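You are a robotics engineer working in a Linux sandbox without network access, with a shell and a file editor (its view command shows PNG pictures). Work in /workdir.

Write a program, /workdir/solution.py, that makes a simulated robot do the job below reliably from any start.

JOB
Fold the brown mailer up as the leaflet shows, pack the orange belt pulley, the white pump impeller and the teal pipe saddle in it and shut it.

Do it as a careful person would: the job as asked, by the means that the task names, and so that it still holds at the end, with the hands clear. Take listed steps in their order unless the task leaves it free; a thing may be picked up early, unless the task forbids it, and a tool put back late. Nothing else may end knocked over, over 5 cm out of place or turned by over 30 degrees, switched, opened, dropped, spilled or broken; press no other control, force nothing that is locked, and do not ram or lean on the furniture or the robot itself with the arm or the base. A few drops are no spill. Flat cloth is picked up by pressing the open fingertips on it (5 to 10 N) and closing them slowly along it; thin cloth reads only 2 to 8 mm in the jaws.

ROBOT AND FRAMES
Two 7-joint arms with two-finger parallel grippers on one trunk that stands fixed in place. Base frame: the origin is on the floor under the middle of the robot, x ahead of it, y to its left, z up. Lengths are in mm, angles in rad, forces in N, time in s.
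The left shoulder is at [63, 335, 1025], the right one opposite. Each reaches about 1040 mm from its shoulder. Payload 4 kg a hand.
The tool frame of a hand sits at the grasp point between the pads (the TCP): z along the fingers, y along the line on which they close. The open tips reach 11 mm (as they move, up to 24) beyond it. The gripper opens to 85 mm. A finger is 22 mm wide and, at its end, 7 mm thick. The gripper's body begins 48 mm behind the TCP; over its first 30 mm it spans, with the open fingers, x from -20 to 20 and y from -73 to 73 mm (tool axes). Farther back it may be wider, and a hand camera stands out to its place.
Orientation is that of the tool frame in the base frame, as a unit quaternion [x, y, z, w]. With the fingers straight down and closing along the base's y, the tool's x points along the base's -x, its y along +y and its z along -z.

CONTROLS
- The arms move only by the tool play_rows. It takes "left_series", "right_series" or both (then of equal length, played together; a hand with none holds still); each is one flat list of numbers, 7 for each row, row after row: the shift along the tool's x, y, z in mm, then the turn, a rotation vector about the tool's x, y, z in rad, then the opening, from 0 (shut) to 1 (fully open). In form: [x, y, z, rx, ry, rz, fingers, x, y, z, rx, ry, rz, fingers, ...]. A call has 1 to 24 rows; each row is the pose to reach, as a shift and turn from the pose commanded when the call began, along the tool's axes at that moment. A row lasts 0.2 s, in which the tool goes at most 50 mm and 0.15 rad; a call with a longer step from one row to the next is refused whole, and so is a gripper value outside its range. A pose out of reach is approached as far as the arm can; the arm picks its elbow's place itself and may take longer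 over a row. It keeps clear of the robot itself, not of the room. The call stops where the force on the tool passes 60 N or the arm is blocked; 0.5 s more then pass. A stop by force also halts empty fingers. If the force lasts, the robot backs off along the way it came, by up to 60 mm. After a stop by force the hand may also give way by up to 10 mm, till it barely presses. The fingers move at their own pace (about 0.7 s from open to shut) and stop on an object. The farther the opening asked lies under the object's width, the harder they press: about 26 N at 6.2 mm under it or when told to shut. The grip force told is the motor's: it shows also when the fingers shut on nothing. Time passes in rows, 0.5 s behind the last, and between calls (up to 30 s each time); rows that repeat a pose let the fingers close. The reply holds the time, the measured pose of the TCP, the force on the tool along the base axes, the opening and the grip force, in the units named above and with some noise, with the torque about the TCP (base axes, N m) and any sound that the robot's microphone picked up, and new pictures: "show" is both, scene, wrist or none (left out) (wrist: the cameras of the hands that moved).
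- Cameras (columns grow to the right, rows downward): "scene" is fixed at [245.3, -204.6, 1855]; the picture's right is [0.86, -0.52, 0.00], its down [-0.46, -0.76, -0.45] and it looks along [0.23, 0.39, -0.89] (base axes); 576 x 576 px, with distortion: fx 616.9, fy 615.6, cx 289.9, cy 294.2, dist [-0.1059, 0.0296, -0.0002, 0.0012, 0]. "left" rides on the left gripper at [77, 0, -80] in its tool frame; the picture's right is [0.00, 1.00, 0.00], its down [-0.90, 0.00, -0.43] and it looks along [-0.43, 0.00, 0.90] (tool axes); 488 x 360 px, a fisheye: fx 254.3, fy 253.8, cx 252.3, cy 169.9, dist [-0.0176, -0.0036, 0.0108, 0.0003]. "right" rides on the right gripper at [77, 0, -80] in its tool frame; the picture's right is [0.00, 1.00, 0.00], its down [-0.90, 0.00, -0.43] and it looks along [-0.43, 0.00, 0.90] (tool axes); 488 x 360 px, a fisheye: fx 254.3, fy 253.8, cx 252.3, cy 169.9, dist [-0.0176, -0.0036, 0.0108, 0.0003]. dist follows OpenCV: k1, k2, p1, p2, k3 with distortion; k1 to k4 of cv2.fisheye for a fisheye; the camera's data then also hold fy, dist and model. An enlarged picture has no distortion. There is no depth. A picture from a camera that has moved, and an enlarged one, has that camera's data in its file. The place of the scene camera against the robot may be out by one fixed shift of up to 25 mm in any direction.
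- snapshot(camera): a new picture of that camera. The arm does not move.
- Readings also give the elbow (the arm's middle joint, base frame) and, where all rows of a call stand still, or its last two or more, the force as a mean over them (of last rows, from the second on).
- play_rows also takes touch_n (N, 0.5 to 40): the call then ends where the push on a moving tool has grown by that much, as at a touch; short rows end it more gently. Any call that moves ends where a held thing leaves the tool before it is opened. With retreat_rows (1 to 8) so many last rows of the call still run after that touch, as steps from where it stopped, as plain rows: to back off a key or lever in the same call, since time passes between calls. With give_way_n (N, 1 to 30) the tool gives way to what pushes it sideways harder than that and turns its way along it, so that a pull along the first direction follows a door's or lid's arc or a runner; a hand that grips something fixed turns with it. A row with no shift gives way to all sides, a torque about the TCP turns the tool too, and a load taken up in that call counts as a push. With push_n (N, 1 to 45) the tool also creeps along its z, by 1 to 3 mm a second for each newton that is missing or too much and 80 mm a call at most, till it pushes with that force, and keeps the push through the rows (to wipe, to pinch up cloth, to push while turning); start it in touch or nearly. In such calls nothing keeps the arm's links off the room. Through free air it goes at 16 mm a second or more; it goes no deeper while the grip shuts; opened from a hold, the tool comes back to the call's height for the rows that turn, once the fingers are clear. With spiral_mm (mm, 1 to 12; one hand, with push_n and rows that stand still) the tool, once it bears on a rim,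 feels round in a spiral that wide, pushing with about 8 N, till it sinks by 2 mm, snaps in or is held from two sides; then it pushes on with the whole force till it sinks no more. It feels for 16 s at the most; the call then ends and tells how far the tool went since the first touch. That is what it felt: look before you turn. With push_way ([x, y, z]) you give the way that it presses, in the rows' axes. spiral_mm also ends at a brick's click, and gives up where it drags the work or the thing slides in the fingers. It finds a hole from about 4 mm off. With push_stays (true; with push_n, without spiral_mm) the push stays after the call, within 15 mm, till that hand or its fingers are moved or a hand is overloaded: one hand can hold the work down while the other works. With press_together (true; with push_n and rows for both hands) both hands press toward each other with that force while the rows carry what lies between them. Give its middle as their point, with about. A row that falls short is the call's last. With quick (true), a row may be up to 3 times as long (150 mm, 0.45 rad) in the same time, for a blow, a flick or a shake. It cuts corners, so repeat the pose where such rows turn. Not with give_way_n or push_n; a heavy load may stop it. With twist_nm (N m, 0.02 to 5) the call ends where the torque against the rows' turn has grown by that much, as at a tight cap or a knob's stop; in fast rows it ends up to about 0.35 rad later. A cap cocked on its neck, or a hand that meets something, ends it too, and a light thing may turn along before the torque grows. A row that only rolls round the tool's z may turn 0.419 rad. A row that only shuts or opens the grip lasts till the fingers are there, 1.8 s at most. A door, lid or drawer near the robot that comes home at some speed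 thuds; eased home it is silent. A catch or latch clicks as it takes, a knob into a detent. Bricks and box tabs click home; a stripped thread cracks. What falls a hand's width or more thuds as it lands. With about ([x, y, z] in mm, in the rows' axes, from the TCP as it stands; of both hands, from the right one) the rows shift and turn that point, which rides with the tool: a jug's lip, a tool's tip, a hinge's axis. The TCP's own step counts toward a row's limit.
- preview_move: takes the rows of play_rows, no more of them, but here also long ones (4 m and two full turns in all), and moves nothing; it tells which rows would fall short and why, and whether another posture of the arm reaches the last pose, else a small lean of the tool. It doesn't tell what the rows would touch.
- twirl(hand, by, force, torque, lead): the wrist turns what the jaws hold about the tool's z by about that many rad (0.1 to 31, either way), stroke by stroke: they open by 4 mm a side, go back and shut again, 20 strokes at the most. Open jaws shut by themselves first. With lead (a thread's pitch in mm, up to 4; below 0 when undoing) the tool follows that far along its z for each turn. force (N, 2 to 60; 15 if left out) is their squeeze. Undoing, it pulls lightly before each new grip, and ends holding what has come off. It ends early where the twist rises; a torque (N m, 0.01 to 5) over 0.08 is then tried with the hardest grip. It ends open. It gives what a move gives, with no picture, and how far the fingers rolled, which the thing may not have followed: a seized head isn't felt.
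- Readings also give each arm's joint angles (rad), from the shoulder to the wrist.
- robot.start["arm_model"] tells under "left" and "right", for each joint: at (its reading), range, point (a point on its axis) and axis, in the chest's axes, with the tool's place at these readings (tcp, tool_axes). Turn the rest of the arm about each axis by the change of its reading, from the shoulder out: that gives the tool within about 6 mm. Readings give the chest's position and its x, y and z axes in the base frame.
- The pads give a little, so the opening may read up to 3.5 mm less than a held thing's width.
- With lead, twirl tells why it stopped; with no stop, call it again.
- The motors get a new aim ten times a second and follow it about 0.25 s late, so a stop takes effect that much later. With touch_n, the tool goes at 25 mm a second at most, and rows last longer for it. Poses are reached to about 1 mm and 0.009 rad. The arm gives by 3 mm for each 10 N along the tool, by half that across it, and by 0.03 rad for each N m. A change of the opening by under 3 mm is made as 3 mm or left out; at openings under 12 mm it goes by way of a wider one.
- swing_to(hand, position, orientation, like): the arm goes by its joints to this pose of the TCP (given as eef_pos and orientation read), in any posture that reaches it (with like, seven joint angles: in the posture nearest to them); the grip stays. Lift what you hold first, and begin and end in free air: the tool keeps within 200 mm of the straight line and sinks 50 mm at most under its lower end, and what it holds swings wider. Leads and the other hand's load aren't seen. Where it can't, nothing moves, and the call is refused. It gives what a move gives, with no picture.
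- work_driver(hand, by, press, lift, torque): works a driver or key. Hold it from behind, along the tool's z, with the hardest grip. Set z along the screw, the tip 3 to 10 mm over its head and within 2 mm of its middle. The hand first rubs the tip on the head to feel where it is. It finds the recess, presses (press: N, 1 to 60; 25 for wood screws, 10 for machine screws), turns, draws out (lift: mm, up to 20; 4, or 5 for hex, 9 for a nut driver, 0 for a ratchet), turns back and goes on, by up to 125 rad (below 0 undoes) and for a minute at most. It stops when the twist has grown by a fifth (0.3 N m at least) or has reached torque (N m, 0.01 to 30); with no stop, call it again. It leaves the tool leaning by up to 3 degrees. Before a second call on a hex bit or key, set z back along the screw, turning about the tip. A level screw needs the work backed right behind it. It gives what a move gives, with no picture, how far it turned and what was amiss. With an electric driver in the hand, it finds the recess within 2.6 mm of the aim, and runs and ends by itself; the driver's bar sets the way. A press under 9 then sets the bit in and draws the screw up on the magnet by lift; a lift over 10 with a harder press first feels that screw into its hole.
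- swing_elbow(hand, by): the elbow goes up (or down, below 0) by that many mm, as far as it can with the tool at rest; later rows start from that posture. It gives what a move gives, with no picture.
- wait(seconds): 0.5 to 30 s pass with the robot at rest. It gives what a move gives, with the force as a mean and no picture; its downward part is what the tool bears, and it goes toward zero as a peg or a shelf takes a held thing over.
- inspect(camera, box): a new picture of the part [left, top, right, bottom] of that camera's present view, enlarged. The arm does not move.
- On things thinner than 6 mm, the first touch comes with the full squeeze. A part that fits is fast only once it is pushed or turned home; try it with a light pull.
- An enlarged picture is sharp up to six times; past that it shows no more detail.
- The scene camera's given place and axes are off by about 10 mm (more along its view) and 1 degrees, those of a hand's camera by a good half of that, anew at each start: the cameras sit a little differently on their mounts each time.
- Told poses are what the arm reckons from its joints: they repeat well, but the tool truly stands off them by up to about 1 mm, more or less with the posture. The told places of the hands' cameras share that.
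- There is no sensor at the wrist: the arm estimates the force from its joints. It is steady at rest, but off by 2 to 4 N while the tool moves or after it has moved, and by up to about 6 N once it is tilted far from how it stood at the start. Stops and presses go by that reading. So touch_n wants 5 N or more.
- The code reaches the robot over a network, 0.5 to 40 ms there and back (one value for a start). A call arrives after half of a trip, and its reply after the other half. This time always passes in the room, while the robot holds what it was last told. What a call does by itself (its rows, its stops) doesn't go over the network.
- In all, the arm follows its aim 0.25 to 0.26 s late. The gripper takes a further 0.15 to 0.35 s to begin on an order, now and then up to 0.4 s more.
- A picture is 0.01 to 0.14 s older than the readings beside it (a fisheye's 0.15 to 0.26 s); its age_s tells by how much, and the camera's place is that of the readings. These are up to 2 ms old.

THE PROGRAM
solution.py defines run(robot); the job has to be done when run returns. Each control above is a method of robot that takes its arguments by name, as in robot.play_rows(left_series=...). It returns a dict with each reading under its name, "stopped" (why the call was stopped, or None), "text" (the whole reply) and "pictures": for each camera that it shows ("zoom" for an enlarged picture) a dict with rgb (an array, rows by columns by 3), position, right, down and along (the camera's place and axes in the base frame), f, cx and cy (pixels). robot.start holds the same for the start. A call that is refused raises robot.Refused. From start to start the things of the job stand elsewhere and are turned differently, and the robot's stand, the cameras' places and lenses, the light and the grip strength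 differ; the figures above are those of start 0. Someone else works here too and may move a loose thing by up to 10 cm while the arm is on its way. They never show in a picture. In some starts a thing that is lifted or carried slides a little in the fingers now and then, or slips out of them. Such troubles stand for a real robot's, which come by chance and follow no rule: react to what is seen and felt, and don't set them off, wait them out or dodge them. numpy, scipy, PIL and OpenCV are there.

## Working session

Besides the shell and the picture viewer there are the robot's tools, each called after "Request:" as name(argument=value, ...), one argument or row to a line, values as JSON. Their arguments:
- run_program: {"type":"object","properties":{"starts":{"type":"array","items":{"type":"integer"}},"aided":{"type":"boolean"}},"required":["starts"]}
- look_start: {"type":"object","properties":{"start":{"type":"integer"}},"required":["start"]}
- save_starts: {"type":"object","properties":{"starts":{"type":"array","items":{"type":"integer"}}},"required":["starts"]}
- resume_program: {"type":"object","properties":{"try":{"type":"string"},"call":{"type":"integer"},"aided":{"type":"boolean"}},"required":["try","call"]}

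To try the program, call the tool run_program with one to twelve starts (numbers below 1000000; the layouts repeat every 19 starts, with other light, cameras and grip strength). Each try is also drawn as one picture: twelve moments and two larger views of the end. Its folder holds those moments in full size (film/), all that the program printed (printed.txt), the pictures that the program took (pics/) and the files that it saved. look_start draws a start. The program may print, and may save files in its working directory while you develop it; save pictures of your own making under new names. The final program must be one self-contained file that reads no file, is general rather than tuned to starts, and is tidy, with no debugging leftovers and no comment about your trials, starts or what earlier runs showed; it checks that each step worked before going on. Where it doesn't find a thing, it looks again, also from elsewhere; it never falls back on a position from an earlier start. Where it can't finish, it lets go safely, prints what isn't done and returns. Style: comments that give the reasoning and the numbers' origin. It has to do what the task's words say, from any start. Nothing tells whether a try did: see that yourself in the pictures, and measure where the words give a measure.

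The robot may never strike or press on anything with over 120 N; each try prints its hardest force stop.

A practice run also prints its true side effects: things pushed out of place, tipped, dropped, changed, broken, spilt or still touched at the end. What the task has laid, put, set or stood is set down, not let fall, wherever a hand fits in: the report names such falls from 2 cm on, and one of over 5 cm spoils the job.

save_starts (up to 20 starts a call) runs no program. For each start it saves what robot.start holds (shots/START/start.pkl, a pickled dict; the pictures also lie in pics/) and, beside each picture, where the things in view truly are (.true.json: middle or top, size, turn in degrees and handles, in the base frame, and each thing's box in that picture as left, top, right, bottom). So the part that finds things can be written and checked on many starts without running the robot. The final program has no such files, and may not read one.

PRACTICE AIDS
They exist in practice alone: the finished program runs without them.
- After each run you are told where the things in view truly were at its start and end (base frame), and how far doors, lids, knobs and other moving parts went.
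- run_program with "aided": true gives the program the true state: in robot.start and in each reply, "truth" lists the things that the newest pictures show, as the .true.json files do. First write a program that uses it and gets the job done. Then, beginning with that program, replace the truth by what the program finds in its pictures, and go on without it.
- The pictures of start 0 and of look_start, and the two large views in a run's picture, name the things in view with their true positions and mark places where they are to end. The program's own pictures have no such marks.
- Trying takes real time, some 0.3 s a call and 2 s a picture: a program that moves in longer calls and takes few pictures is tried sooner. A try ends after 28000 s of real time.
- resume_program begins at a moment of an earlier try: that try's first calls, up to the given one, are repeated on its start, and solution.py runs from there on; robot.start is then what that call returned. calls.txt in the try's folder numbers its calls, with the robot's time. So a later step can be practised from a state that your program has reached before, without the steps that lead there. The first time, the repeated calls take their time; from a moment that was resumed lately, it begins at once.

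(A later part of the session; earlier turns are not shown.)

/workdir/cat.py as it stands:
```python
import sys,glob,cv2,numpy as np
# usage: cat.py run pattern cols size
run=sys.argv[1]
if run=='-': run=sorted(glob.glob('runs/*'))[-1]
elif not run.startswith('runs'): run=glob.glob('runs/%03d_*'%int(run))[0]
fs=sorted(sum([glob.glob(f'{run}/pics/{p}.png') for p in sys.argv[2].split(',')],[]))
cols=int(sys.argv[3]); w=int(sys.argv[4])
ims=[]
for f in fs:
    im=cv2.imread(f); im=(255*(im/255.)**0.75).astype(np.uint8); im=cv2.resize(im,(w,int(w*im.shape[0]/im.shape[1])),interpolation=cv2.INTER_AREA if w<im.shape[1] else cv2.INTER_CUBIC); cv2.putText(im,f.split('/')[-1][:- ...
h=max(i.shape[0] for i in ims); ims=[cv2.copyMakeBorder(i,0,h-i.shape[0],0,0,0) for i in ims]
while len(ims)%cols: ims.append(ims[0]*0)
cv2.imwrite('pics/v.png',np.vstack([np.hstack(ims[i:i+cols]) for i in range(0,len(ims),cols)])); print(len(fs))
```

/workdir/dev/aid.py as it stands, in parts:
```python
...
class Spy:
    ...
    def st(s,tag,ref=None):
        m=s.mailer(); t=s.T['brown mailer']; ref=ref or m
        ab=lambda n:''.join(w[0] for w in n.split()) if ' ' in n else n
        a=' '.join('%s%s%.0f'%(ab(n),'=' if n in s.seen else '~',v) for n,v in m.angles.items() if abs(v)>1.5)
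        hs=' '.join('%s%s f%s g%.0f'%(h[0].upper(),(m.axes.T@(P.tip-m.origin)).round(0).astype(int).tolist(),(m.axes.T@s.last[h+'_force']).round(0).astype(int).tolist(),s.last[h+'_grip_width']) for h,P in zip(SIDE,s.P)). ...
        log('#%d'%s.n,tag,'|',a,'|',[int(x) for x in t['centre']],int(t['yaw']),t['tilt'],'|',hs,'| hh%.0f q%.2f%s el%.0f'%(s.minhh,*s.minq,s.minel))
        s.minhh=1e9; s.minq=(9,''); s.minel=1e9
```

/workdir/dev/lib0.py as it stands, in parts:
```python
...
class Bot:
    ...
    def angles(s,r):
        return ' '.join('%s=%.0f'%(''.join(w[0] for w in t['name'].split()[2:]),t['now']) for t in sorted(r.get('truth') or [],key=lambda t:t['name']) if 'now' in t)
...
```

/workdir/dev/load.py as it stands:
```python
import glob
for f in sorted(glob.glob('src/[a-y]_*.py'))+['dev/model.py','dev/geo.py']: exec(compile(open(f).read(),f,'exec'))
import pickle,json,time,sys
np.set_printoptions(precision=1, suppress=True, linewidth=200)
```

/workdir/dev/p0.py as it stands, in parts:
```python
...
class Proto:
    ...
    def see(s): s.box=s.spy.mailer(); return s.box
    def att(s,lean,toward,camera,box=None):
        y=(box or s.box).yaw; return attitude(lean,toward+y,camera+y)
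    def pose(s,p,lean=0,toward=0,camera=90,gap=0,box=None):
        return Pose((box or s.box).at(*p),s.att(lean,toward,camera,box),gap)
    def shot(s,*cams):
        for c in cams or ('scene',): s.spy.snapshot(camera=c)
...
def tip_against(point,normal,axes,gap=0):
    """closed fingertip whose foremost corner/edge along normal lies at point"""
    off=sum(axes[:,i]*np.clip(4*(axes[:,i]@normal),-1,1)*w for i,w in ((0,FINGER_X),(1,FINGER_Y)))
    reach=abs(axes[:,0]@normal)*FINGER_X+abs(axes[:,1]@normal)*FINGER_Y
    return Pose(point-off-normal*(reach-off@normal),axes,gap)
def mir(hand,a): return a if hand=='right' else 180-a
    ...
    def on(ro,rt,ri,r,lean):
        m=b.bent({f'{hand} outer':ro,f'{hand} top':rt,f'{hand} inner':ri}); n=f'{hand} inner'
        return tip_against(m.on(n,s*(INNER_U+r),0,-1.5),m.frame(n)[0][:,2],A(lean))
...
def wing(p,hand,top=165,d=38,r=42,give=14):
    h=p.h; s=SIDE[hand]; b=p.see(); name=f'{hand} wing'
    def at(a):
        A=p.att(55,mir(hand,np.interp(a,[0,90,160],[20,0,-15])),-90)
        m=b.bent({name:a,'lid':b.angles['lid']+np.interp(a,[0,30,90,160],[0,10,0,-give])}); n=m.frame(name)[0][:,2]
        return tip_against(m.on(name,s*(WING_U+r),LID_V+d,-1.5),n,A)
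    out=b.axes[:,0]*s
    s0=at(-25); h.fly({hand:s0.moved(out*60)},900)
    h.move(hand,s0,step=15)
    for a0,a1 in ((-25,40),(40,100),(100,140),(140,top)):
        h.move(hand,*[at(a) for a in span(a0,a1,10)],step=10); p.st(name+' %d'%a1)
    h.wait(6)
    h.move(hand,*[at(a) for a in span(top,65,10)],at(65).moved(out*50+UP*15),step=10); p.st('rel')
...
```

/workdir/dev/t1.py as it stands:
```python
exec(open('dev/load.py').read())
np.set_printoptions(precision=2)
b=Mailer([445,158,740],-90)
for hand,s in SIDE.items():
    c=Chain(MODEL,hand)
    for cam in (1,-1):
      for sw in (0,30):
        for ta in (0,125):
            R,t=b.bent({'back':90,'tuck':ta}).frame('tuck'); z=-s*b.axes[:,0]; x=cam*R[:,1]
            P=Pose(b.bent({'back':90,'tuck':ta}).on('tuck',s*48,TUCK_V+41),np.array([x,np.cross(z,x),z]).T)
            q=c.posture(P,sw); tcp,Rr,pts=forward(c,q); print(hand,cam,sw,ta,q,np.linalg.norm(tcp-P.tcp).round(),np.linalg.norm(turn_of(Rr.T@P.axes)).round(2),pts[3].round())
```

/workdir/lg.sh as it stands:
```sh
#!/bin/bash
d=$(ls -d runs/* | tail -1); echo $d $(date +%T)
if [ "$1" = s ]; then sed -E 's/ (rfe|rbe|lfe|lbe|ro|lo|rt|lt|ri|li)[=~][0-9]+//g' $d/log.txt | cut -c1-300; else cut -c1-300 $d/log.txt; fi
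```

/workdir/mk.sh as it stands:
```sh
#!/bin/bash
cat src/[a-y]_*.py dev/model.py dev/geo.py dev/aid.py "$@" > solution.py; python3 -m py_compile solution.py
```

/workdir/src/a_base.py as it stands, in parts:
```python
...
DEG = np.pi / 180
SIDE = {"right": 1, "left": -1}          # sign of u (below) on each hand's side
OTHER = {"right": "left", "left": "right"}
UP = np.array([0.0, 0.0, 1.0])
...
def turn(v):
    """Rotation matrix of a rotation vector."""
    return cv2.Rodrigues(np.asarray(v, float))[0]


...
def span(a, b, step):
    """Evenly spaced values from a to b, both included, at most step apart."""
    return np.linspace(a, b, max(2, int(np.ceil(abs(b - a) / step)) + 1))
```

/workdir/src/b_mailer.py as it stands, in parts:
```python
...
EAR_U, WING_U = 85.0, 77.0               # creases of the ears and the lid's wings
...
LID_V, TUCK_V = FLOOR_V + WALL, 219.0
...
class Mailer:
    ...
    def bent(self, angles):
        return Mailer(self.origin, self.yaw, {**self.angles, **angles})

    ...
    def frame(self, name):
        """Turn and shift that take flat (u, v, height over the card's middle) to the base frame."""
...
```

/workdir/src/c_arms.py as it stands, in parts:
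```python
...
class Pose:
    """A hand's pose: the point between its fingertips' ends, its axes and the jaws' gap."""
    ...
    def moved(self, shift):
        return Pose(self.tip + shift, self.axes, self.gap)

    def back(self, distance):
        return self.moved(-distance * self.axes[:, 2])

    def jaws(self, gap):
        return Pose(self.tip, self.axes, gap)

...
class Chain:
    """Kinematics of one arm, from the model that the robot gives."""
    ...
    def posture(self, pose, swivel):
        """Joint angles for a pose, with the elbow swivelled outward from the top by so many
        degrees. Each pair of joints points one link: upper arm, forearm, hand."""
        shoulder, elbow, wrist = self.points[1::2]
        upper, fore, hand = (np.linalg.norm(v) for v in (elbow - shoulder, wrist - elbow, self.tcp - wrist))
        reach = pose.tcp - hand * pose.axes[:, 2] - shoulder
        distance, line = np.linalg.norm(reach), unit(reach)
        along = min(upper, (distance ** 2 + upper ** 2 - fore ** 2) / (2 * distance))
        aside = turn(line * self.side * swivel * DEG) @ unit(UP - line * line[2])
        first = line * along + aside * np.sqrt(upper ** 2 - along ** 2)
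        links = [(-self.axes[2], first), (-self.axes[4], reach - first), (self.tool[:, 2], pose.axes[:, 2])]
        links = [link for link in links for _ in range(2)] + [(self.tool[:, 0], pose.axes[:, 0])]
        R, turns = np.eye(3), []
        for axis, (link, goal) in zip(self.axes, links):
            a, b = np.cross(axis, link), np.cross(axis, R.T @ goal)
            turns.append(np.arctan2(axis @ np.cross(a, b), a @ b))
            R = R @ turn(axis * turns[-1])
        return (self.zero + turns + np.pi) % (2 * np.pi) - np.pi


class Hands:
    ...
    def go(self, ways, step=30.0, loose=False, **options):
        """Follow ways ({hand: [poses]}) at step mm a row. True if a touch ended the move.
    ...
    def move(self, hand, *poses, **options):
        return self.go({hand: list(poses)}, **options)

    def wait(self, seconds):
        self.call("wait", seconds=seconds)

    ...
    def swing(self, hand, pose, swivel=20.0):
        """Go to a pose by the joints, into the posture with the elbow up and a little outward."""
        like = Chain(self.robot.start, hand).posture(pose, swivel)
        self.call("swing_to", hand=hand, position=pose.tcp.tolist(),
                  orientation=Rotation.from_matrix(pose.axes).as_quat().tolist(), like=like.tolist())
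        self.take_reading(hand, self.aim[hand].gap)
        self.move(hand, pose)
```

View /workdir/start0/pics/000_scene.png

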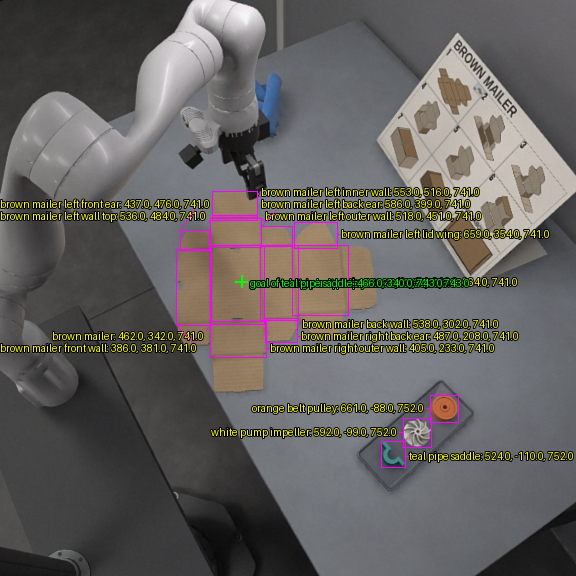

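```bash
cd /workdir && python3 - <<'E'
s=open('src/c_arms.py').read()
s=s.replace("""        links = [(-self.axes[2], first), (-self.axes[4], reach - first), (self.tool[:, 2], pose.axes[:, 2])]
""","""        links = [(self.axes[2] * (self.axes[2] @ (elbow - shoulder)), first),
                 (self.axes[4] * (self.axes[4] @ (wrist - elbow)), reach - first),
                 (self.tool[:, 2], pose.axes[:, 2])]
""")
open('src/c_arms.py','w').write(s)
E
python3 dev/t1.py | tail -8; ls runs | tail -8; cat runs/046*/log.txt | cut -c1-260 | tail -40
```

```text
left 1 0 0 [-0.44  1.03 -0.    1.71 -1.16  1.73  2.78] 6.0 0.0 [ 385.  488. 1240.]
left 1 0 125 [-0.47  1.16 -0.    1.77 -1.11  1.67 -1.15] 6.0 0.0 [ 402.  509. 1193.]
left 1 30 0 [-0.8   1.13 -0.58  1.71 -0.88  1.35  2.55] 10.0 0.0 [ 320.  605. 1208.]
left 1 30 125 [-0.82  1.25 -0.53  1.77 -0.83  1.29 -1.41] 9.0 0.0 [ 328.  625. 1161.]
left -1 0 0 [-0.44  1.03 -0.    1.71 -1.16  1.73 -0.36] 6.0 0.0 [ 385.  488. 1240.]
left -1 0 125 [-0.47  1.16 -0.    1.77 -1.11  1.67  1.99] 6.0 0.0 [ 402.  509. 1193.]
left -1 30 0 [-0.8   1.13 -0.58  1.71 -0.88  1.35 -0.59] 10.0 0.0 [ 320.  605. 1208.]
left -1 30 125 [-0.82  1.25 -0.53  1.77 -0.83  1.29  1.73] 9.0 0.0 [ 328.  625. 1161.]
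044_start15
045_start15
046_start15
047_start15
048_start15
049_start15
050_start15
051_start15
[-1.021, 0.539, -1.063, 1.719, 0.508, 1.189, 2.978] [-0.73, 0.305, -0.422, 1.696, 0.133, 1.162, -2.854]
#156 pinched | front=90 back=89 lid=7 rfe=90 rbe=89 ro=90 rt=94 ri=85 lfe=93 lbe=92 | [445, 158, 742] -91 0 | R[45,-50,38] f[0,-2,-1] g3 L[-330,-20,231] f[0,-1,-2] g0 | hh73 q0.05l7 el1335
#157 lifted | front=90 back=89 lid=7 rfe=90 rbe=89 ro=90 rt=94 ri=85 lfe~93 lbe~92 | [445, 156, 760] -91 12 | R[52,-50,46] f[-2,-2,-1] g3 L[-264,1,12] f[2,2,-1] g0 | hh310 q0.62r4 el1186
#158 under | front=90 back=89 lid~7 rfe=90 rbe=89 ro=90 rt=94 ri=85 lfe~93 lbe~92 | [444, 156, 760] -91 12 | R[52,-50,46] f[-2,-1,-2] g3 L[-214,1,12] f[0,1,1] g0 | hh261 q0.62r4 el1196
#159 down | front=90 back=89 lid~7 rfe=90 rbe=89 ro=90 rt=94 ri=85 lfe~93 lbe~92 lo=25 lt=7 li=6 | [445, 158, 742] -91 0 | R[45,-50,38] f[-2,-2,1] g3 L[-201,1,56] f[0,1,0] g0 | hh237 q0.72l7 el1232
#160 up | front=90 back~89 lid=6 rfe=90 rbe=89 ro=90 rt=94 ri=85 lfe~93 lbe~92 lo=90 lt=37 li=13 | [446, 157, 741] -91 0 | R[45,-51,38] f[2,0,2] g3 L[-47,-1,109] f[-2,1,0] g0 | hh94 q0.58l4 el1285
#161 pre | front=90 back=89 lid~6 rfe=90 rbe~89 ro=90 rt=94 ri=86 lfe=89 lbe=90 lo=89 lt=98 li=41 | [446, 159, 742] -91 0 | R[45,-51,38] f[-2,-2,1] g3 L[-45,3,40] f[3,-1,1] g0 | hh63 q0.27l7 el1337
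#163 back | front=90 back=89 lid~6 rfe=90 rbe=89 ro=90 rt=94 ri=86 lfe~89 lbe~89 lo=49 lt=55 li=21 | [445, 158, 742] -91 0 | R[45,-50,38] f[0,-1,4] g3 L[-130,0,125] f[2,2,-1] g0 | hh64 q0.27l7 el1306
#164 away | front=90 back=89 lid~6 rfe=90 rbe=89 ro=90 rt=94 ri=86 lfe~89 lbe~89 lo=49 lt=55 li=21 | [445, 158, 742] -91 0 | R[45,-50,38] f[0,-1,3] g3 L[-177,0,81] f[0,3,0] g64 | hh201 q0.79r4 el1266
#165 touch | front=90 back~89 lid~6 rfe=90 rbe~89 ro=90 rt=94 ri=86 lfe=89 lbe=89 lo=54 lt=67 li=23 | [445, 158, 742] -91 0 | R[45,-50,38] f[-1,-1,2] g3 L[-112,0,58] f[2,2,0] g69 | hh134 q0.67l4 el1254
#166 65 | front=90 back~89 lid~6 rfe=90 rbe~89 ro=90 rt=94 ri=86 lfe=89 lbe=89 lo=63 lt=58 li=22 | [445, 158, 742] -91 0 | R[45,-50,38] f[-1,-3,3] g3 L[-92,0,75] f[-1,2,-1] g69 | hh117 q0.64l4 el1269
#167 90 | front=90 back~89 lid~6 rfe=90 rbe~89 ro=90 rt=94 ri=86 lfe=89 lbe=89 lo=88 lt=56 li=21 | [445, 158, 742] -91 0 | R[46,-50,38] f[-1,-3,2] g3 L[-68,0,76] f[0,2,-1] g69 | hh92 q0.56l4 el1294
#168 l25 | front=90 back~89 lid~6 rfe=90 rbe~89 ro=90 rt=94 ri=86 lfe=89 lbe=89 lo=88 lt=70 li=24 | [445, 158, 742] -91 0 | R[45,-50,38] f[-1,-1,-1] g3 L[-61,1,59] f[0,1,-1] g64 | hh74 q0.39l4 el1337
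#169 l0 | front=90 back=89 lid~6 rfe=90 rbe~89 ro=90 rt=94 ri=86 lfe=90 lbe=90 lo=88 lt=93 li=32 | [445, 158, 742] -91 0 | R[46,-50,38] f[1,-2,3] g3 L[-63,0,40] f[1,1,-2] g58 | hh46 q-0.01l7 el1337
#170 g44 | front=90 back=89 lid~6 rfe=90 rbe~89 ro=90 rt=94 ri=86 lfe=90 lbe=90 lo=90 lt=99 li=42 | [445, 158, 741] -91 0 | R[45,-50,38] f[-1,-2,5] g3 L[-69,0,29] f[2,3,0] g44 | hh50 q0.11l7 el1337
#171 g30 | front=90 back~89 lid~6 rfe=90 rbe=89 ro=90 rt=94 ri=86 lfe=90 lbe=90 lo=90 lt=99 li=57 | [445, 158, 742] -91 0 | R[45,-50,38] f[-3,-1,3] g3 L[-76,1,26] f[1,1,-1] g29 | hh57 q0.24l7 el1337
#172 g18 | front=90 back~89 lid~6 rfe=90 rbe=89 ro=90 rt=94 ri=86 lfe=89 lbe=89 lo=89 lt=92 li=72 | [445, 159, 741] -91 0 | R[46,-50,38] f[-1,-2,2] g3 L[-79,1,24] f[5,0,2] g23 | hh61 q0.28l4 el1337
#173 g14 | front=90 back~89 lid~6 rfe=90 rbe=89 ro=90 rt=94 ri=86 lfe=89 lbe=89 lo=89 lt=80 li=88 | [445, 159, 741] -91 0 | R[45,-50,38] f[-3,-2,1] g3 L[-81,1,25] f[4,1,2] g19 | hh63 q0.28l4 el1337
#174 shut | front=90 back~89 lid~6 rfe=90 rbe~89 ro=90 rt=94 ri=86 lfe=90 lbe=90 lo=90 lt=71 li=109 | [445, 158, 741] -91 0 | R[45,-50,38] f[-2,-2,1] g3 L[-85,1,25] f[2,-2,8] g9 | hh67 q0.28l4 el1337
#175 open | front=90 back~89 lid~6 rfe=90 rbe=89 ro=90 rt=94 ri=86 lfe=90 lbe~90 lo=90 lt=80 li=99 | [445, 158, 742] -91 0 | R[46,-50,38] f[0,-2,4] g3 L[-85,-17,101] f[1,-1,-2] g30 | hh46 q0.24l7 el1337
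#176 free | front~90 back~89 lid~6 rfe=90 rbe~89 ro=90 rt=94 ri=86 lfe=90 lbe=90 lo=90 lt=80 li=99 | [445, 158, 741] -91 0 | R[64,-50,95] f[0,-1,1] g30 L[-86,-17,100] f[1,0,-2] g30 | hh80 q0.24l7 el1370
   #178 heard: click
#178 pressed | front~90 back~89 lid=5 rfe=90 rbe~89 ro=90 rt=94 ri=86 lfe=90 lbe=90 lo=90 lt=95 li=85 | [445, 158, 742] -91 0 | R[64,-51,95] f[-1,-2,1] g30 L[-84,-4,72] f[0,-5,26] g0 | hh79 q0.30l4 el1369
#179 off | front=90 back~89 lid=5 rfe=90 rbe=90 ro=90 rt=94 ri=86 lfe~90 lbe~90 lo~90 lt=95 li~85 | [445, 158, 742] -91 0 | R[64,-50,95] f[-1,-1,1] g30 L[-84,-5,130] f[2,0,-1] g0 | hh75 q0.23l7 el1369
#184 pinched | front=90 back=89 lid=5 rfe=90 rbe=90 ro=90 rt=94 ri=86 lfe=90 lbe~90 lo~90 lt~95 li=85 | [445, 158, 742] -91 0 | R[45,-50,38] f[-2,-4,-2] g3 L[-300,0,200] f[3,0,-1] g0 | hh282 q0.75l7 el1337
#187 left wing 40 | front=90 back~89 lid~5 rfe=90 rbe=90 ro=90 rt=93 ri=86 lfe~90 lbe=90 lw=30 lo=90 lt=94 li=85 | [444, 158, 742] -90 0 | R[45,-51,38] f[-1,-4,0] g3 L[-112,33,96] f[0,4,1] g0 | hh165 q0.20l6 el1220
#188 left wing 100 | front=91 back~89 lid~5 rfe=90 rbe~90 ro=90 rt=93 ri=86 lfe=90 lbe=90 lw=96 lo=90 lt=94 li=85 | [445, 157, 743] -91 1 | R[45,-50,38] f[1,-3,0] g3 L[-77,3,100] f[-3,1,1] g0 | hh121 q0.57l4 el1313
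#189 left wing 140 | front=90 back~89 lid=5 rfe=90 rbe~90 ro=90 rt=93 ri=86 lfe~90 lbe=90 lw=145 lo=90 lt=94 li=85 | [446, 157, 742] -92 0 | R[45,-50,38] f[-1,-2,2] g3 L[-50,17,103] f[0,1,2] g0 | hh100 q0.45l4 el1328
#190 left wing 165 | front=90 back~89 lid=3 rfe=90 rbe=89 ro=90 rt=93 ri=86 lfe~90 lbe=89 lw=172 lo~90 lt=94 li=85 | [446, 157, 742] -91 0 | R[44,-51,38] f[-2,-1,0] g3 L[-36,34,108] f[0,0,0] g0 | hh91 q0.42l4 el1335
#192 rel | front=90 back=89 lid~3 rfe=90 rbe=89 ro=90 rt=93 ri=86 lfe~90 lbe=90 lw=102 lo=90 lt=94 li~85 | [445, 158, 742] -91 0 | R[45,-50,38] f[0,-2,0] g3 L[-150,20,111] f[-1,2,-1] g0 | hh91 q0.42l4 el1287
[-0.276, 0.892, 0.393, 1.663, -0.922, 1.573, -1.995] [-0.756, 0.319, -0.466, 1.691, 0.157, 1.169, 0.272]
#202 pinched | front=90 back=89 lid=11 rfe=90 rbe~89 ro~90 rt~93 ri=88 lfe=90 lbe=89 lw=102 lo=90 lt=91 li=88 | [471, 150, 741] -101 0 | R[293,25,200] f[0,-1,-1] g0 L[-40,-86,37] f[1,1,-1] g0 | hh207 q0.08l6 el1287
#205 right wing 40 | front=90 back~89 lid~11 rfe~90 rbe=90 ro=90 rt=91 ri=88 lfe=90 lbe~89 lw=102 lo=90 lt=91 li=88 | [459, 154, 741] -111 0 | R[105,59,93] f[0,-1,-3] g0 L[-25,-79,37] f[1,1,-1] g0 | hh176 q0.33l4 el1063
#206 right wing 100 | front=90 back~89 lid=14 rfe~90 rbe=90 ro=90 rt=91 ri=88 lfe=90 lbe~89 lw~102 lo=90 lt=91 li=88 | [446, 164, 741] -122 0 | R[69,56,96] f[0,-3,-3] g0 L[-8,-66,37] f[2,1,-1] g0 | hh130 q0.33l4 el1283
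#207 right wing 140 | front=90 back=91 lid=14 rfe~90 rbe=90 ro~90 rt=91 ri=89 lfe=90 lbe~89 lw~102 lo=90 lt=91 li=88 | [445, 164, 741] -124 0 | R[36,62,100] f[0,-2,-3] g0 L[-6,-65,37] f[2,1,-1] g0 | hh112 q0.33l4 el1311
#208 right wing 165 | front=90 back=91 lid=14 rfe=90 rbe~90 ro~90 rt=91 ri~89 lfe=90 lbe~89 lw~102 lo=90 lt=91 li=88 | [445, 164, 741] -124 0 | R[17,74,106] f[-2,-1,-4] g0 L[-6,-65,37] f[2,1,0] g0 | hh111 q0.33l4 el1320
#210 rel | front=90 back~91 lid=14 rfe=90 rbe~90 ro~90 rt=91 ri=89 lfe=90 lbe~89 lw=101 lo=90 lt=91 li=88 | [445, 164, 741] -125 0 | R[126,107,106] f[-1,-2,-3] g0 L[-5,-65,37] f[2,1,-1] g0 | hh111 q0.33l4 el1162
[-0.583, 1.253, -1.244, 2.07, 1.112, 0.19, 1.831] [-0.017, 0.241, -0.574, 1.803, 0.143, 1.14, -0.803]
[-0.239, 0.424, -0.325, 2.15, -0.319, 0.599, -1.344] [-0.613, 0.492, -0.466, 1.44, 0.22, 1.264, 0.321]
#218 end | front~90 back~91 lid~14 rfe~90 rbe=90 ro=90 rt=91 ri~89 lfe=90 lbe~89 lw=101 lo=90 lt=91 li=88 | [456, 159, 741] -129 0 | R[298,154,230] f[1,-4,0] g0 L[-285,-155,229] f[-1,1,0] g0 | hh214 q0.37r4 el1124
```

```bash
cd /workdir
cat >> dev/p0.py <<'E'
def tuck_pinch(p,hand,top=125,r=38,u=50):
    h=p.h; s=SIDE[hand]; b=p.see(); k=dict(loose=True)
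    def at(a,gap=0,uu=u,lid=0):
        m=b.bent({'tuck':a,'lid':b.angles['lid']+lid}); R,t=m.frame('tuck'); z=-s*b.axes[:,0]; x=-R[:,1]
        return Pose(m.on('tuck',s*uu,TUCK_V+r),np.array([x,np.cross(z,x),z]).T,gap)
    t0=b.angles['tuck']
    h.swing(hand,at(t0,30,190)); p.st('swung')
    h.move(hand,at(t0,30,110),at(t0,30),step=20); p.st('in'); p.shot(hand)
    h.move(hand,*[at(t0,g) for g in (20,10,0,0,0)]); p.st('pinched')
    for a0,a1 in ((t0,40),(40,90),(90,top)):
        h.move(hand,*[at(a) for a in span(a0,a1,7)],step=10,**k); p.st('tuck%d'%a1)
    p.shot('scene'); h.wait(4)
    h.move(hand,*[at(a) for a in span(top,0.55*top,7)],step=10,**k); p.st('back')
    a=0.55*top
    h.move(hand,at(a,24),at(a,24),at(a,24),at(a,24,190),step=25,**k); p.st('out')
def wing2(p,hand,top=153,d=33,r=42,lean=65):
    h=p.h; s=SIDE[hand]; b=p.see(); name=f'{hand} wing'
    def at(a):
        A=p.att(lean,mir(hand,np.interp(a,[0,90,160],[10,0,-10])),-90)
        m=b.bent({name:a,'lid':b.angles['lid']+np.interp(a,[0,30,90,160],[0,8,0,-4])}); n=m.frame(name)[0][:,2]
        return tip_against(m.on(name,s*(WING_U+r),LID_V+d,-1.5),n,A)
    out=b.axes[:,0]*s
    s0=at(-25); h.swing(hand,s0.moved(out*70+UP*30)); p.st('swung')
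    h.move(hand,s0,step=15)
    for a0,a1 in ((-25,40),(40,100),(100,top)):
        h.move(hand,*[at(a) for a in span(a0,a1,10)],step=10); p.st(name+' %d'%a1)
    h.wait(6)
    h.move(hand,*[at(a) for a in span(top,65,10)],at(65).moved(out*90+UP*15),step=10); p.st('rel')
def hold_side2(p,o):
    h=p.h; s=SIDE[o]; p.see()
    hold=p.pose((s*91,-8,69),35,mir(o,-15),mir(o,180))
    h.swing(o,hold.jaws(0).back(110)); h.move(o,hold.moved(UP*8),step=25); h.move(o,hold.moved(-UP*10),step=5); p.st('held')
def leave(p,o):
    p.h.move(o,p.h.aim[o].moved(UP*20),p.h.aim[o].moved(UP*20).back(140),step=30)
E
cat > dev/e22.py <<'E'
def run(robot):
    p=Proto(robot,179,{'right':30,'left':0}); h=p.h; b=p.box
    h.go({'left':[h.aim['left'].moved(b.axes@[-200,-20,60])],'right':[h.aim['right'].moved(b.axes@[150,0,90]).jaws(0)]})
    hold_side2(p,'right')
    tuck_pinch(p,'left'); p.shot()
    wing2(p,'left'); p.shot()
    leave(p,'right'); hold_side2(p,'left')
    wing2(p,'right'); p.shot(); p.st('end')
E
./mk.sh dev/p0.py dev/e22.py
```

```text
(no output)
```

Request:
resume_program(
  try="046_start15",
  call=179,
  aided=true,
)

```text
start 15: the program crashed; ended at 564 s after 31 calls; force stops 0; side effects: none; picture: runs/052_start15/film.png
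truly, at the start (base frame, mm): brown mailer middle [479.0, 160.0, 741.0], turned -87.0 degrees; orange belt pulley middle [561.0, -141.0, 752.0], turned -89.0 degrees; brown mailer inside top [483.0, 160.0, 743.0], turned -87.0 degrees; white pump impeller middle [631.0, -139.0, 752.0], turned -89.0 degrees; teal pipe saddle middle [701.0, -137.0, 752.0], turned -89.0 degrees; brown mailer left outer wall middle [472.0, 282.0, 741.0], turned to -0.0 degrees (shut 90.0, open 0.0); brown mailer left back ear middle [556.0, 272.0, 741.0], turned to 0.0 degrees (shut 90.0, open 0.0); brown mailer back wall middle [564.0, 165.0, 741.0], turned to -0.0 degrees (shut 90.0, open 0.0); brown mailer left wall top middle [469.0, 320.0, 741.0], turned to -0.0 degrees (shut 90.0, open 0.0); brown mailer left front ear middle [389.0, 262.0, 741.0], turned to -0.0 degrees (shut 90.0, open 0.0); brown mailer front wall middle [394.0, 155.0, 741.0], turned to 0.0 degrees (shut 90.0, open 0.0); grey order tray middle [631.0, -139.0, 744.0], turned -89.0 degrees; brown mailer left inner wall middle [467.0, 356.0, 741.0], turned to -0.0 degrees (shut 90.0, open 0.0); brown mailer right inner wall middle [491.0, -36.0, 741.0], turned to -0.0 degrees (shut 90.0, open 0.0); brown mailer left lid wing middle [642.0, 272.0, 741.0], turned to 0.0 degrees (shut 90.0, open 0.0); brown mailer lid middle [648.0, 170.0, 741.0], turned to -0.0 degrees (shut 90.0, open 0.0)
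truly, at the end (base frame, mm): brown mailer middle [407.0, 165.0, 741.0], turned -71.0 degrees; orange belt pulley middle [561.0, -141.0, 752.0], turned -89.0 degrees; brown mailer inside top [411.0, 166.0, 743.0], turned -71.0 degrees; white pump impeller middle [631.0, -139.0, 752.0], turned -89.0 degrees; teal pipe saddle middle [701.0, -137.0, 752.0], turned -89.0 degrees; brown mailer left lid wing middle [413.0, 275.0, 858.0], turned to 1.4 degrees (shut 90.0, open 0.0); brown mailer left wall top middle [379.0, 245.0, 809.0], turned to 94.5 degrees (shut 90.0, open 0.0); brown mailer left outer wall middle [378.0, 249.0, 776.0], turned to 89.6 degrees (shut 90.0, open 0.0); brown mailer left inner wall middle [380.0, 242.0, 776.0], turned to 84.9 degrees (shut 90.0, open 0.0); brown mailer tuck flap middle [412.0, 167.0, 915.0], turned to 67.2 degrees (shut 90.0, open 0.0); brown mailer lid middle [447.0, 179.0, 859.0], turned to 8.3 degrees (shut 90.0, open 0.0); brown mailer right lid wing middle [481.0, 83.0, 858.0], turned to 0.9 degrees (shut 90.0, open 0.0); brown mailer front wall middle [359.0, 148.0, 775.0], turned to 89.9 degrees (shut 90.0, open 0.0); brown mailer back wall middle [455.0, 182.0, 776.0], turned to 91.0 degrees (shut 90.0, open 0.0); brown mailer right wall top middle [436.0, 85.0, 809.0], turned to 93.6 degrees (shut 90.0, open 0.0); brown mailer right front ear middle [408.0, 75.0, 774.0], turned to 89.6 degrees (shut 90.0, open 0.0)
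truly, parts that move: brown mailer left outer wall turns from 90 (shut) to 0 (open) degrees: -0 at the start, -0 to 90.4 on the way, 89.6 at the end; brown mailer left back ear turns from 90 (shut) to 0 (open) degrees: 0 at the start, 0 to 91.7 on the way, 89.5 at the end; brown mailer back wall turns from 90 (shut) to 0 (open) degrees: -0 at the start, -0 to 91 on the way, 91 at the end; brown mailer left wall top turns from 90 (shut) to 0 (open) degrees: -0 at the start, -0.1 to 99 on the way, 94.5 at the end; brown mailer left front ear turns from 90 (shut) to 0 (open) degrees: -0 at the start, -0 to 93 on the way, 89.5 at the end; brown mailer front wall turns from 90 (shut) to 0 (open) degrees: 0 at the start, 0 to 90.1 on the way, 89.9 at the end; brown mailer left inner wall turns from 90 (shut) to 0 (open) degrees: -0 at the start, -0 to 108.8 on the way, 84.9 at the end; brown mailer right inner wall turns from 90 (shut) to 0 (open) degrees: -0 at the start, -0 to 85.8 on the way, 85.8 at the end
Traceback (most recent call last):
  File "solution.py", line 675, in run
    leave(p,'right'); hold_side2(p,'left')
                      ~~~~~~~~~~^^^^^^^^^^
  File "solution.py", line 666, in hold_side2
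    h.swing(o,hold.jaws(0).back(110)); h.move(o,hold.moved(UP*8),step=25); h.move(o,hold.moved(-UP*10),step=5); p.st('held')
                                       ~~~~~~^^^^^^^^^^^^^^^^^^^^^^^^^^^^
  File "solution.py", line 274, in move
    return self.go({hand: list(poses)}, **options)
           ~~~~~~~^^^^^^^^^^^^^^^^^^^^^^^^^^^^^^^^
  File "solution.py", line 269, in go
    raise Trouble(stopped)
<run_path>.Trouble: left hand out of reach, approached as far as the arm can: row 4 (row 4: joint 4 at its end (1 is at the shoulder); short by 21.0 mm and 0.0 rad)
```

```bash
cd /workdir && ./lg.sh s; python3 cat.py - '*' 3 400
```

```text
runs/052_start15 04:13:15
#184 held | front=90 back=89 lid=5 | [445, 158, 741] -91 0 | R[90,-7,69] f[3,-4,16] g0 L[-284,-25,191] f[0,1,-1] g0 | hh75 q0.23l7 el1335
#186 swung | front=90 back=89 lid=5 | [445, 158, 741] -91 0 | R[90,-7,69] f[3,-3,15] g0 L[-190,42,207] f[0,2,1] g30 | hh261 q0.28l6 el1189
#187 in | front=90 back=89 lid=5 | [445, 158, 741] -91 0 | R[90,-7,69] f[2,-3,15] g0 L[-50,41,207] f[1,3,-1] g30 | hh125 q0.48r4 el1212
#189 pinched | front=90 back=89 lid=5 | [446, 158, 741] -91 0 | R[90,-8,69] f[2,-3,15] g0 L[-51,40,207] f[0,3,2] g3 | hh131 q0.48r4 el1213
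#190 tuck40 | front=90 back=89 lid=7 tuck=37 | [447, 158, 742] -91 0 | R[90,-8,69] f[2,-2,14] g0 L[-50,15,196] f[0,2,0] g3 | hh122 q0.48r4 el1192
#191 tuck90 | front=90 back~89 lid=7 tuck=88 | [447, 158, 742] -92 0 | R[90,-7,69] f[2,-2,14] g0 L[-51,4,166] f[-2,0,2] g3 | hh125 q0.48r4 el1130
#192 tuck125 | front~90 back~89 lid=7 tuck=123 lw=-10 | [447, 159, 741] -92 0 | R[91,-7,69] f[2,-2,14] g0 L[-50,12,145] f[0,0,1] g3 | hh135 q0.48r4 el1077
#195 back | front=90 back=89 lid=7 tuck=67 | [447, 159, 742] -92 0 | R[91,-6,69] f[2,-2,14] g0 L[-50,6,180] f[0,2,-1] g3 | hh122 q0.48r4 el1078
#196 out | front=90 back=89 lid=7 tuck=67 | [447, 159, 741] -92 0 | R[91,-6,69] f[2,-2,14] g0 L[-190,3,179] f[2,2,-1] g24 | hh259 q0.45l6 el1154
#199 swung | front=90 back=89 lid=7 tuck=67 | [447, 159, 741] -92 0 | R[91,-6,68] f[2,-2,13] g0 L[-180,79,138] f[1,2,-1] g0 | hh266 q0.39l6 el1210
#201 left wing 40 | front~90 back~89 lid~7 tuck~67 lw=5 | [436, 164, 741] -84 0 | R[95,-8,66] f[0,-1,8] g0 L[-100,57,93] f[0,4,-2] g0 | hh196 q0.48r4 el1210
#202 left wing 100 | front~90 back~89 lid=8 tuck~67 | [410, 166, 741] -72 0 | R[101,-6,60] f[-2,1,-2] g0 L[-52,59,92] f[1,2,1] g0 | hh159 q0.48r4 el1249
#203 left wing 153 | front~90 back=91 lid=8 tuck=67 | [407, 165, 741] -71 0 | R[101,-5,60] f[-2,1,-3] g0 L[-13,68,96] f[2,3,0] g0 | hh128 q0.48r4 el1250
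#205 rel | front=90 back=91 lid=8 tuck=67 | [407, 165, 741] -71 0 | R[101,-5,60] f[-2,1,-4] g0 L[-151,123,104] f[1,1,-2] g0 | hh128 q0.48r4 el1230
   #210 left hand out of reach, approached as far as the arm can: row 4 (row 4: joint 4 at its end (1 is at the shoulder); short by 21.0 mm and 0.0 rad)
4
```

```bash
cd /workdir
cat >> dev/p0.py <<'E'
def pinch_side(p,o):
    h=p.h; b=p.see(); s=SIDE[o]
    grip=p.pose((s*85,-15,46),25,-90,mir(o,-90)+0,gap=34)
    grip=Pose(grip.tip,p.att(25,-90,-90 if o=='right' else 90),34)
    if o=='left': grip=Pose(grip.tip,p.att(25,-90,-90),34)
    h.swing(o,grip.back(90)); h.move(o,grip,step=15); h.move(o,*[grip.jaws(g) for g in (20,10,0,0,0)]); p.st('pinched')
    return grip.jaws(0)
def unpinch(p,o,grip):
    g=grip.jaws(30); p.h.move(o,g,g,g,g.back(90),g.back(90).moved(p.box.axes[:,0]*SIDE[o]*120),loose=True); p.st('unpinched')
def hold_top(p,o):
    h=p.h; s=SIDE[o]; p.see()
    hold=p.pose((s*92,0,69),18,mir(o,0),mir(o,0))
    h.swing(o,hold.moved(p.box.axes[:,0]*s*60+UP*60)); h.move(o,hold.moved(UP*8),step=25); h.move(o,hold.moved(-UP*14),step=5); p.st('held')
def close2(p,hand,u=0):
    h=p.h; o=OTHER[hand]; s=SIDE[hand]; b=p.see(); k=dict(loose=True)
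    hold=h.aim[o]
    def at(th,ta,r=44):
        phi=th+ta; lean=np.interp(phi,[60,168],[0,-20]); A=turn(b.axes[:,0]*-lean*DEG)@p.att(15,mir(hand,0),mir(hand,0) if hand=='left' else 180-0)
        A=turn(b.axes[:,0]*-lean*DEG)@p.att(15,mir(hand,0),90 if False else mir(hand,0))
        m=b.bent({'lid':th+90-b.angles['back'],'tuck':ta})
        return tip_against(m.on('tuck',s*u,TUCK_V+r,-1.5),m.frame('tuck')[0][:,2],A)
    t0=b.angles['tuck']; th0=b.angles['lid']+b.angles['back']-90
    h.swing(hand,at(th0,t0).moved(UP*70)); p.st('swung')
    for qs in (((th0,t0-8),(th0+8,t0+3),(25,80)),((33,90),),((40,102),),((45,113),),((50,114),),((55,114),),((60,113),),((66,110),)):
        h.move(hand,*[at(*q) for q in qs],step=8); p.st(str(qs[-1]))
    p.shot(hand,'scene')
    h.move(hand,h.aim[hand].moved(b.axes@[0,-22,5]),h.aim[hand].moved(b.axes@[0,-22,80]),step=10,**k); p.st('off')
    def top(th):
        m=b.bent({'lid':th+90-b.angles['back']}); return tip_against(m.on('lid',s*u,LID_V+85,-1.5),m.frame('lid')[0][:,2],p.att(15,mir(hand,0),mir(hand,0)))
    h.move(hand,top(45),step=20)
    for a in (70,80,90,94):
        h.move(hand,top(a),step=6); p.st('top%d'%a)
    h.wait(10)
    h.move(hand,top(90).moved(UP*60),step=8); p.st('rel')
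    h.move(o,hold.moved(UP*25),hold.moved(UP*25).back(80)); h.wait(10); p.st('end'); p.shot(hand,'scene')
E
cat > dev/e23.py <<'E'
def run(robot):
    p=Proto(robot,179,{'right':30,'left':0}); h=p.h; b=p.box
    h.go({'left':[h.aim['left'].moved(b.axes@[-200,-20,60])],'right':[h.aim['right'].moved(b.axes@[150,0,90]).jaws(0)]})
    grip=pinch_side(p,'right')
    grip=grip.moved([45,-20,0]); h.move('right',grip,step=10); p.st('moved')
    tuck_pinch(p,'left')
    wing2(p,'left'); p.shot()
    unpinch(p,'right',grip); grip=pinch_side(p,'left')
    wing2(p,'right'); p.shot(); unpinch(p,'left',grip)
    hold_top(p,'left')
    close2(p,'right')
E
./mk.sh dev/p0.py dev/e23.py
```

```text
(no output)
```

Request:
resume_program(
  try="046_start15",
  call=179,
  aided=true,
)

```text
start 15: the program ran to its end; ended at 664 s after 70 calls; force stops 0; side effects: none; picture: runs/053_start15/film.png
truly, at the start (base frame, mm): brown mailer middle [479.0, 160.0, 741.0], turned -87.0 degrees; orange belt pulley middle [561.0, -141.0, 752.0], turned -89.0 degrees; brown mailer inside top [483.0, 160.0, 743.0], turned -87.0 degrees; white pump impeller middle [631.0, -139.0, 752.0], turned -89.0 degrees; teal pipe saddle middle [701.0, -137.0, 752.0], turned -89.0 degrees; brown mailer left outer wall middle [472.0, 282.0, 741.0], turned to -0.0 degrees (shut 90.0, open 0.0); brown mailer left back ear middle [556.0, 272.0, 741.0], turned to 0.0 degrees (shut 90.0, open 0.0); brown mailer back wall middle [564.0, 165.0, 741.0], turned to -0.0 degrees (shut 90.0, open 0.0); brown mailer left wall top middle [469.0, 320.0, 741.0], turned to -0.0 degrees (shut 90.0, open 0.0); brown mailer left front ear middle [389.0, 262.0, 741.0], turned to -0.0 degrees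 (shut 90.0, open 0.0); brown mailer front wall middle [394.0, 155.0, 741.0], turned to 0.0 degrees (shut 90.0, open 0.0); grey order tray middle [631.0, -139.0, 744.0], turned -89.0 degrees; brown mailer left inner wall middle [467.0, 356.0, 741.0], turned to -0.0 degrees (shut 90.0, open 0.0); brown mailer right inner wall middle [491.0, -36.0, 741.0], turned to -0.0 degrees (shut 90.0, open 0.0); brown mailer left lid wing middle [642.0, 272.0, 741.0], turned to 0.0 degrees (shut 90.0, open 0.0); brown mailer lid middle [648.0, 170.0, 741.0], turned to -0.0 degrees (shut 90.0, open 0.0)
truly, at the end (base frame, mm): brown mailer middle [568.0, 73.0, 741.0], turned -64.0 degrees; orange belt pulley middle [561.0, -141.0, 752.0], turned -89.0 degrees; brown mailer inside top [572.0, 75.0, 743.0], turned -64.0 degrees; white pump impeller middle [631.0, -139.0, 752.0], turned -89.0 degrees; teal pipe saddle middle [701.0, -137.0, 752.0], turned -89.0 degrees; brown mailer left lid wing middle [552.0, 152.0, 855.0], turned to 89.7 degrees (shut 90.0, open 0.0); brown mailer left wall top middle [530.0, 150.0, 809.0], turned to 93.6 degrees (shut 90.0, open 0.0); brown mailer tuck flap middle [575.0, 77.0, 914.0], turned to 71.6 degrees (shut 90.0, open 0.0); brown mailer left outer wall middle [529.0, 153.0, 776.0], turned to 89.6 degrees (shut 90.0, open 0.0); brown mailer left inner wall middle [532.0, 146.0, 776.0], turned to 85.8 degrees (shut 90.0, open 0.0); brown mailer lid middle [608.0, 93.0, 859.0], turned to 8.4 degrees (shut 90.0, open 0.0); brown mailer front wall middle [522.0, 51.0, 775.0], turned to 89.9 degrees (shut 90.0, open 0.0); brown mailer back wall middle [614.0, 96.0, 776.0], turned to 89.6 degrees (shut 90.0, open 0.0); brown mailer right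 lid wing middle [621.0, 13.0, 855.0], turned to 88.5 degrees (shut 90.0, open 0.0); brown mailer right wall top middle [606.0, -3.0, 809.0], turned to 92.4 degrees (shut 90.0, open 0.0); brown mailer right front ear middle [580.0, -16.0, 774.0], turned to 89.5 degrees (shut 90.0, open 0.0)
truly, parts that move: brown mailer left outer wall turns from 90 (shut) to 0 (open) degrees: -0 at the start, -0 to 90.1 on the way, 89.6 at the end; brown mailer left back ear turns from 90 (shut) to 0 (open) degrees: 0 at the start, 0 to 90 on the way, 89.5 at the end; brown mailer back wall turns from 90 (shut) to 0 (open) degrees: -0 at the start, -0 to 89.8 on the way, 89.6 at the end; brown mailer left wall top turns from 90 (shut) to 0 (open) degrees: -0 at the start, -0 to 94.8 on the way, 93.6 at the end; brown mailer left front ear turns from 90 (shut) to 0 (open) degrees: -0 at the start, -0 to 90 on the way, 89.5 at the end; brown mailer front wall turns from 90 (shut) to 0 (open) degrees: 0 at the start, 0 to 89.9 on the way, 89.9 at the end; brown mailer left inner wall turns from 90 (shut) to 0 (open) degrees: -0 at the start, -0 to 86.2 on the way, 85.8 at the end; brown mailer right inner wall turns from 90 (shut) to 0 (open) degrees: -0 at the start, -0 to 87 on the way, 87 at the end
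```

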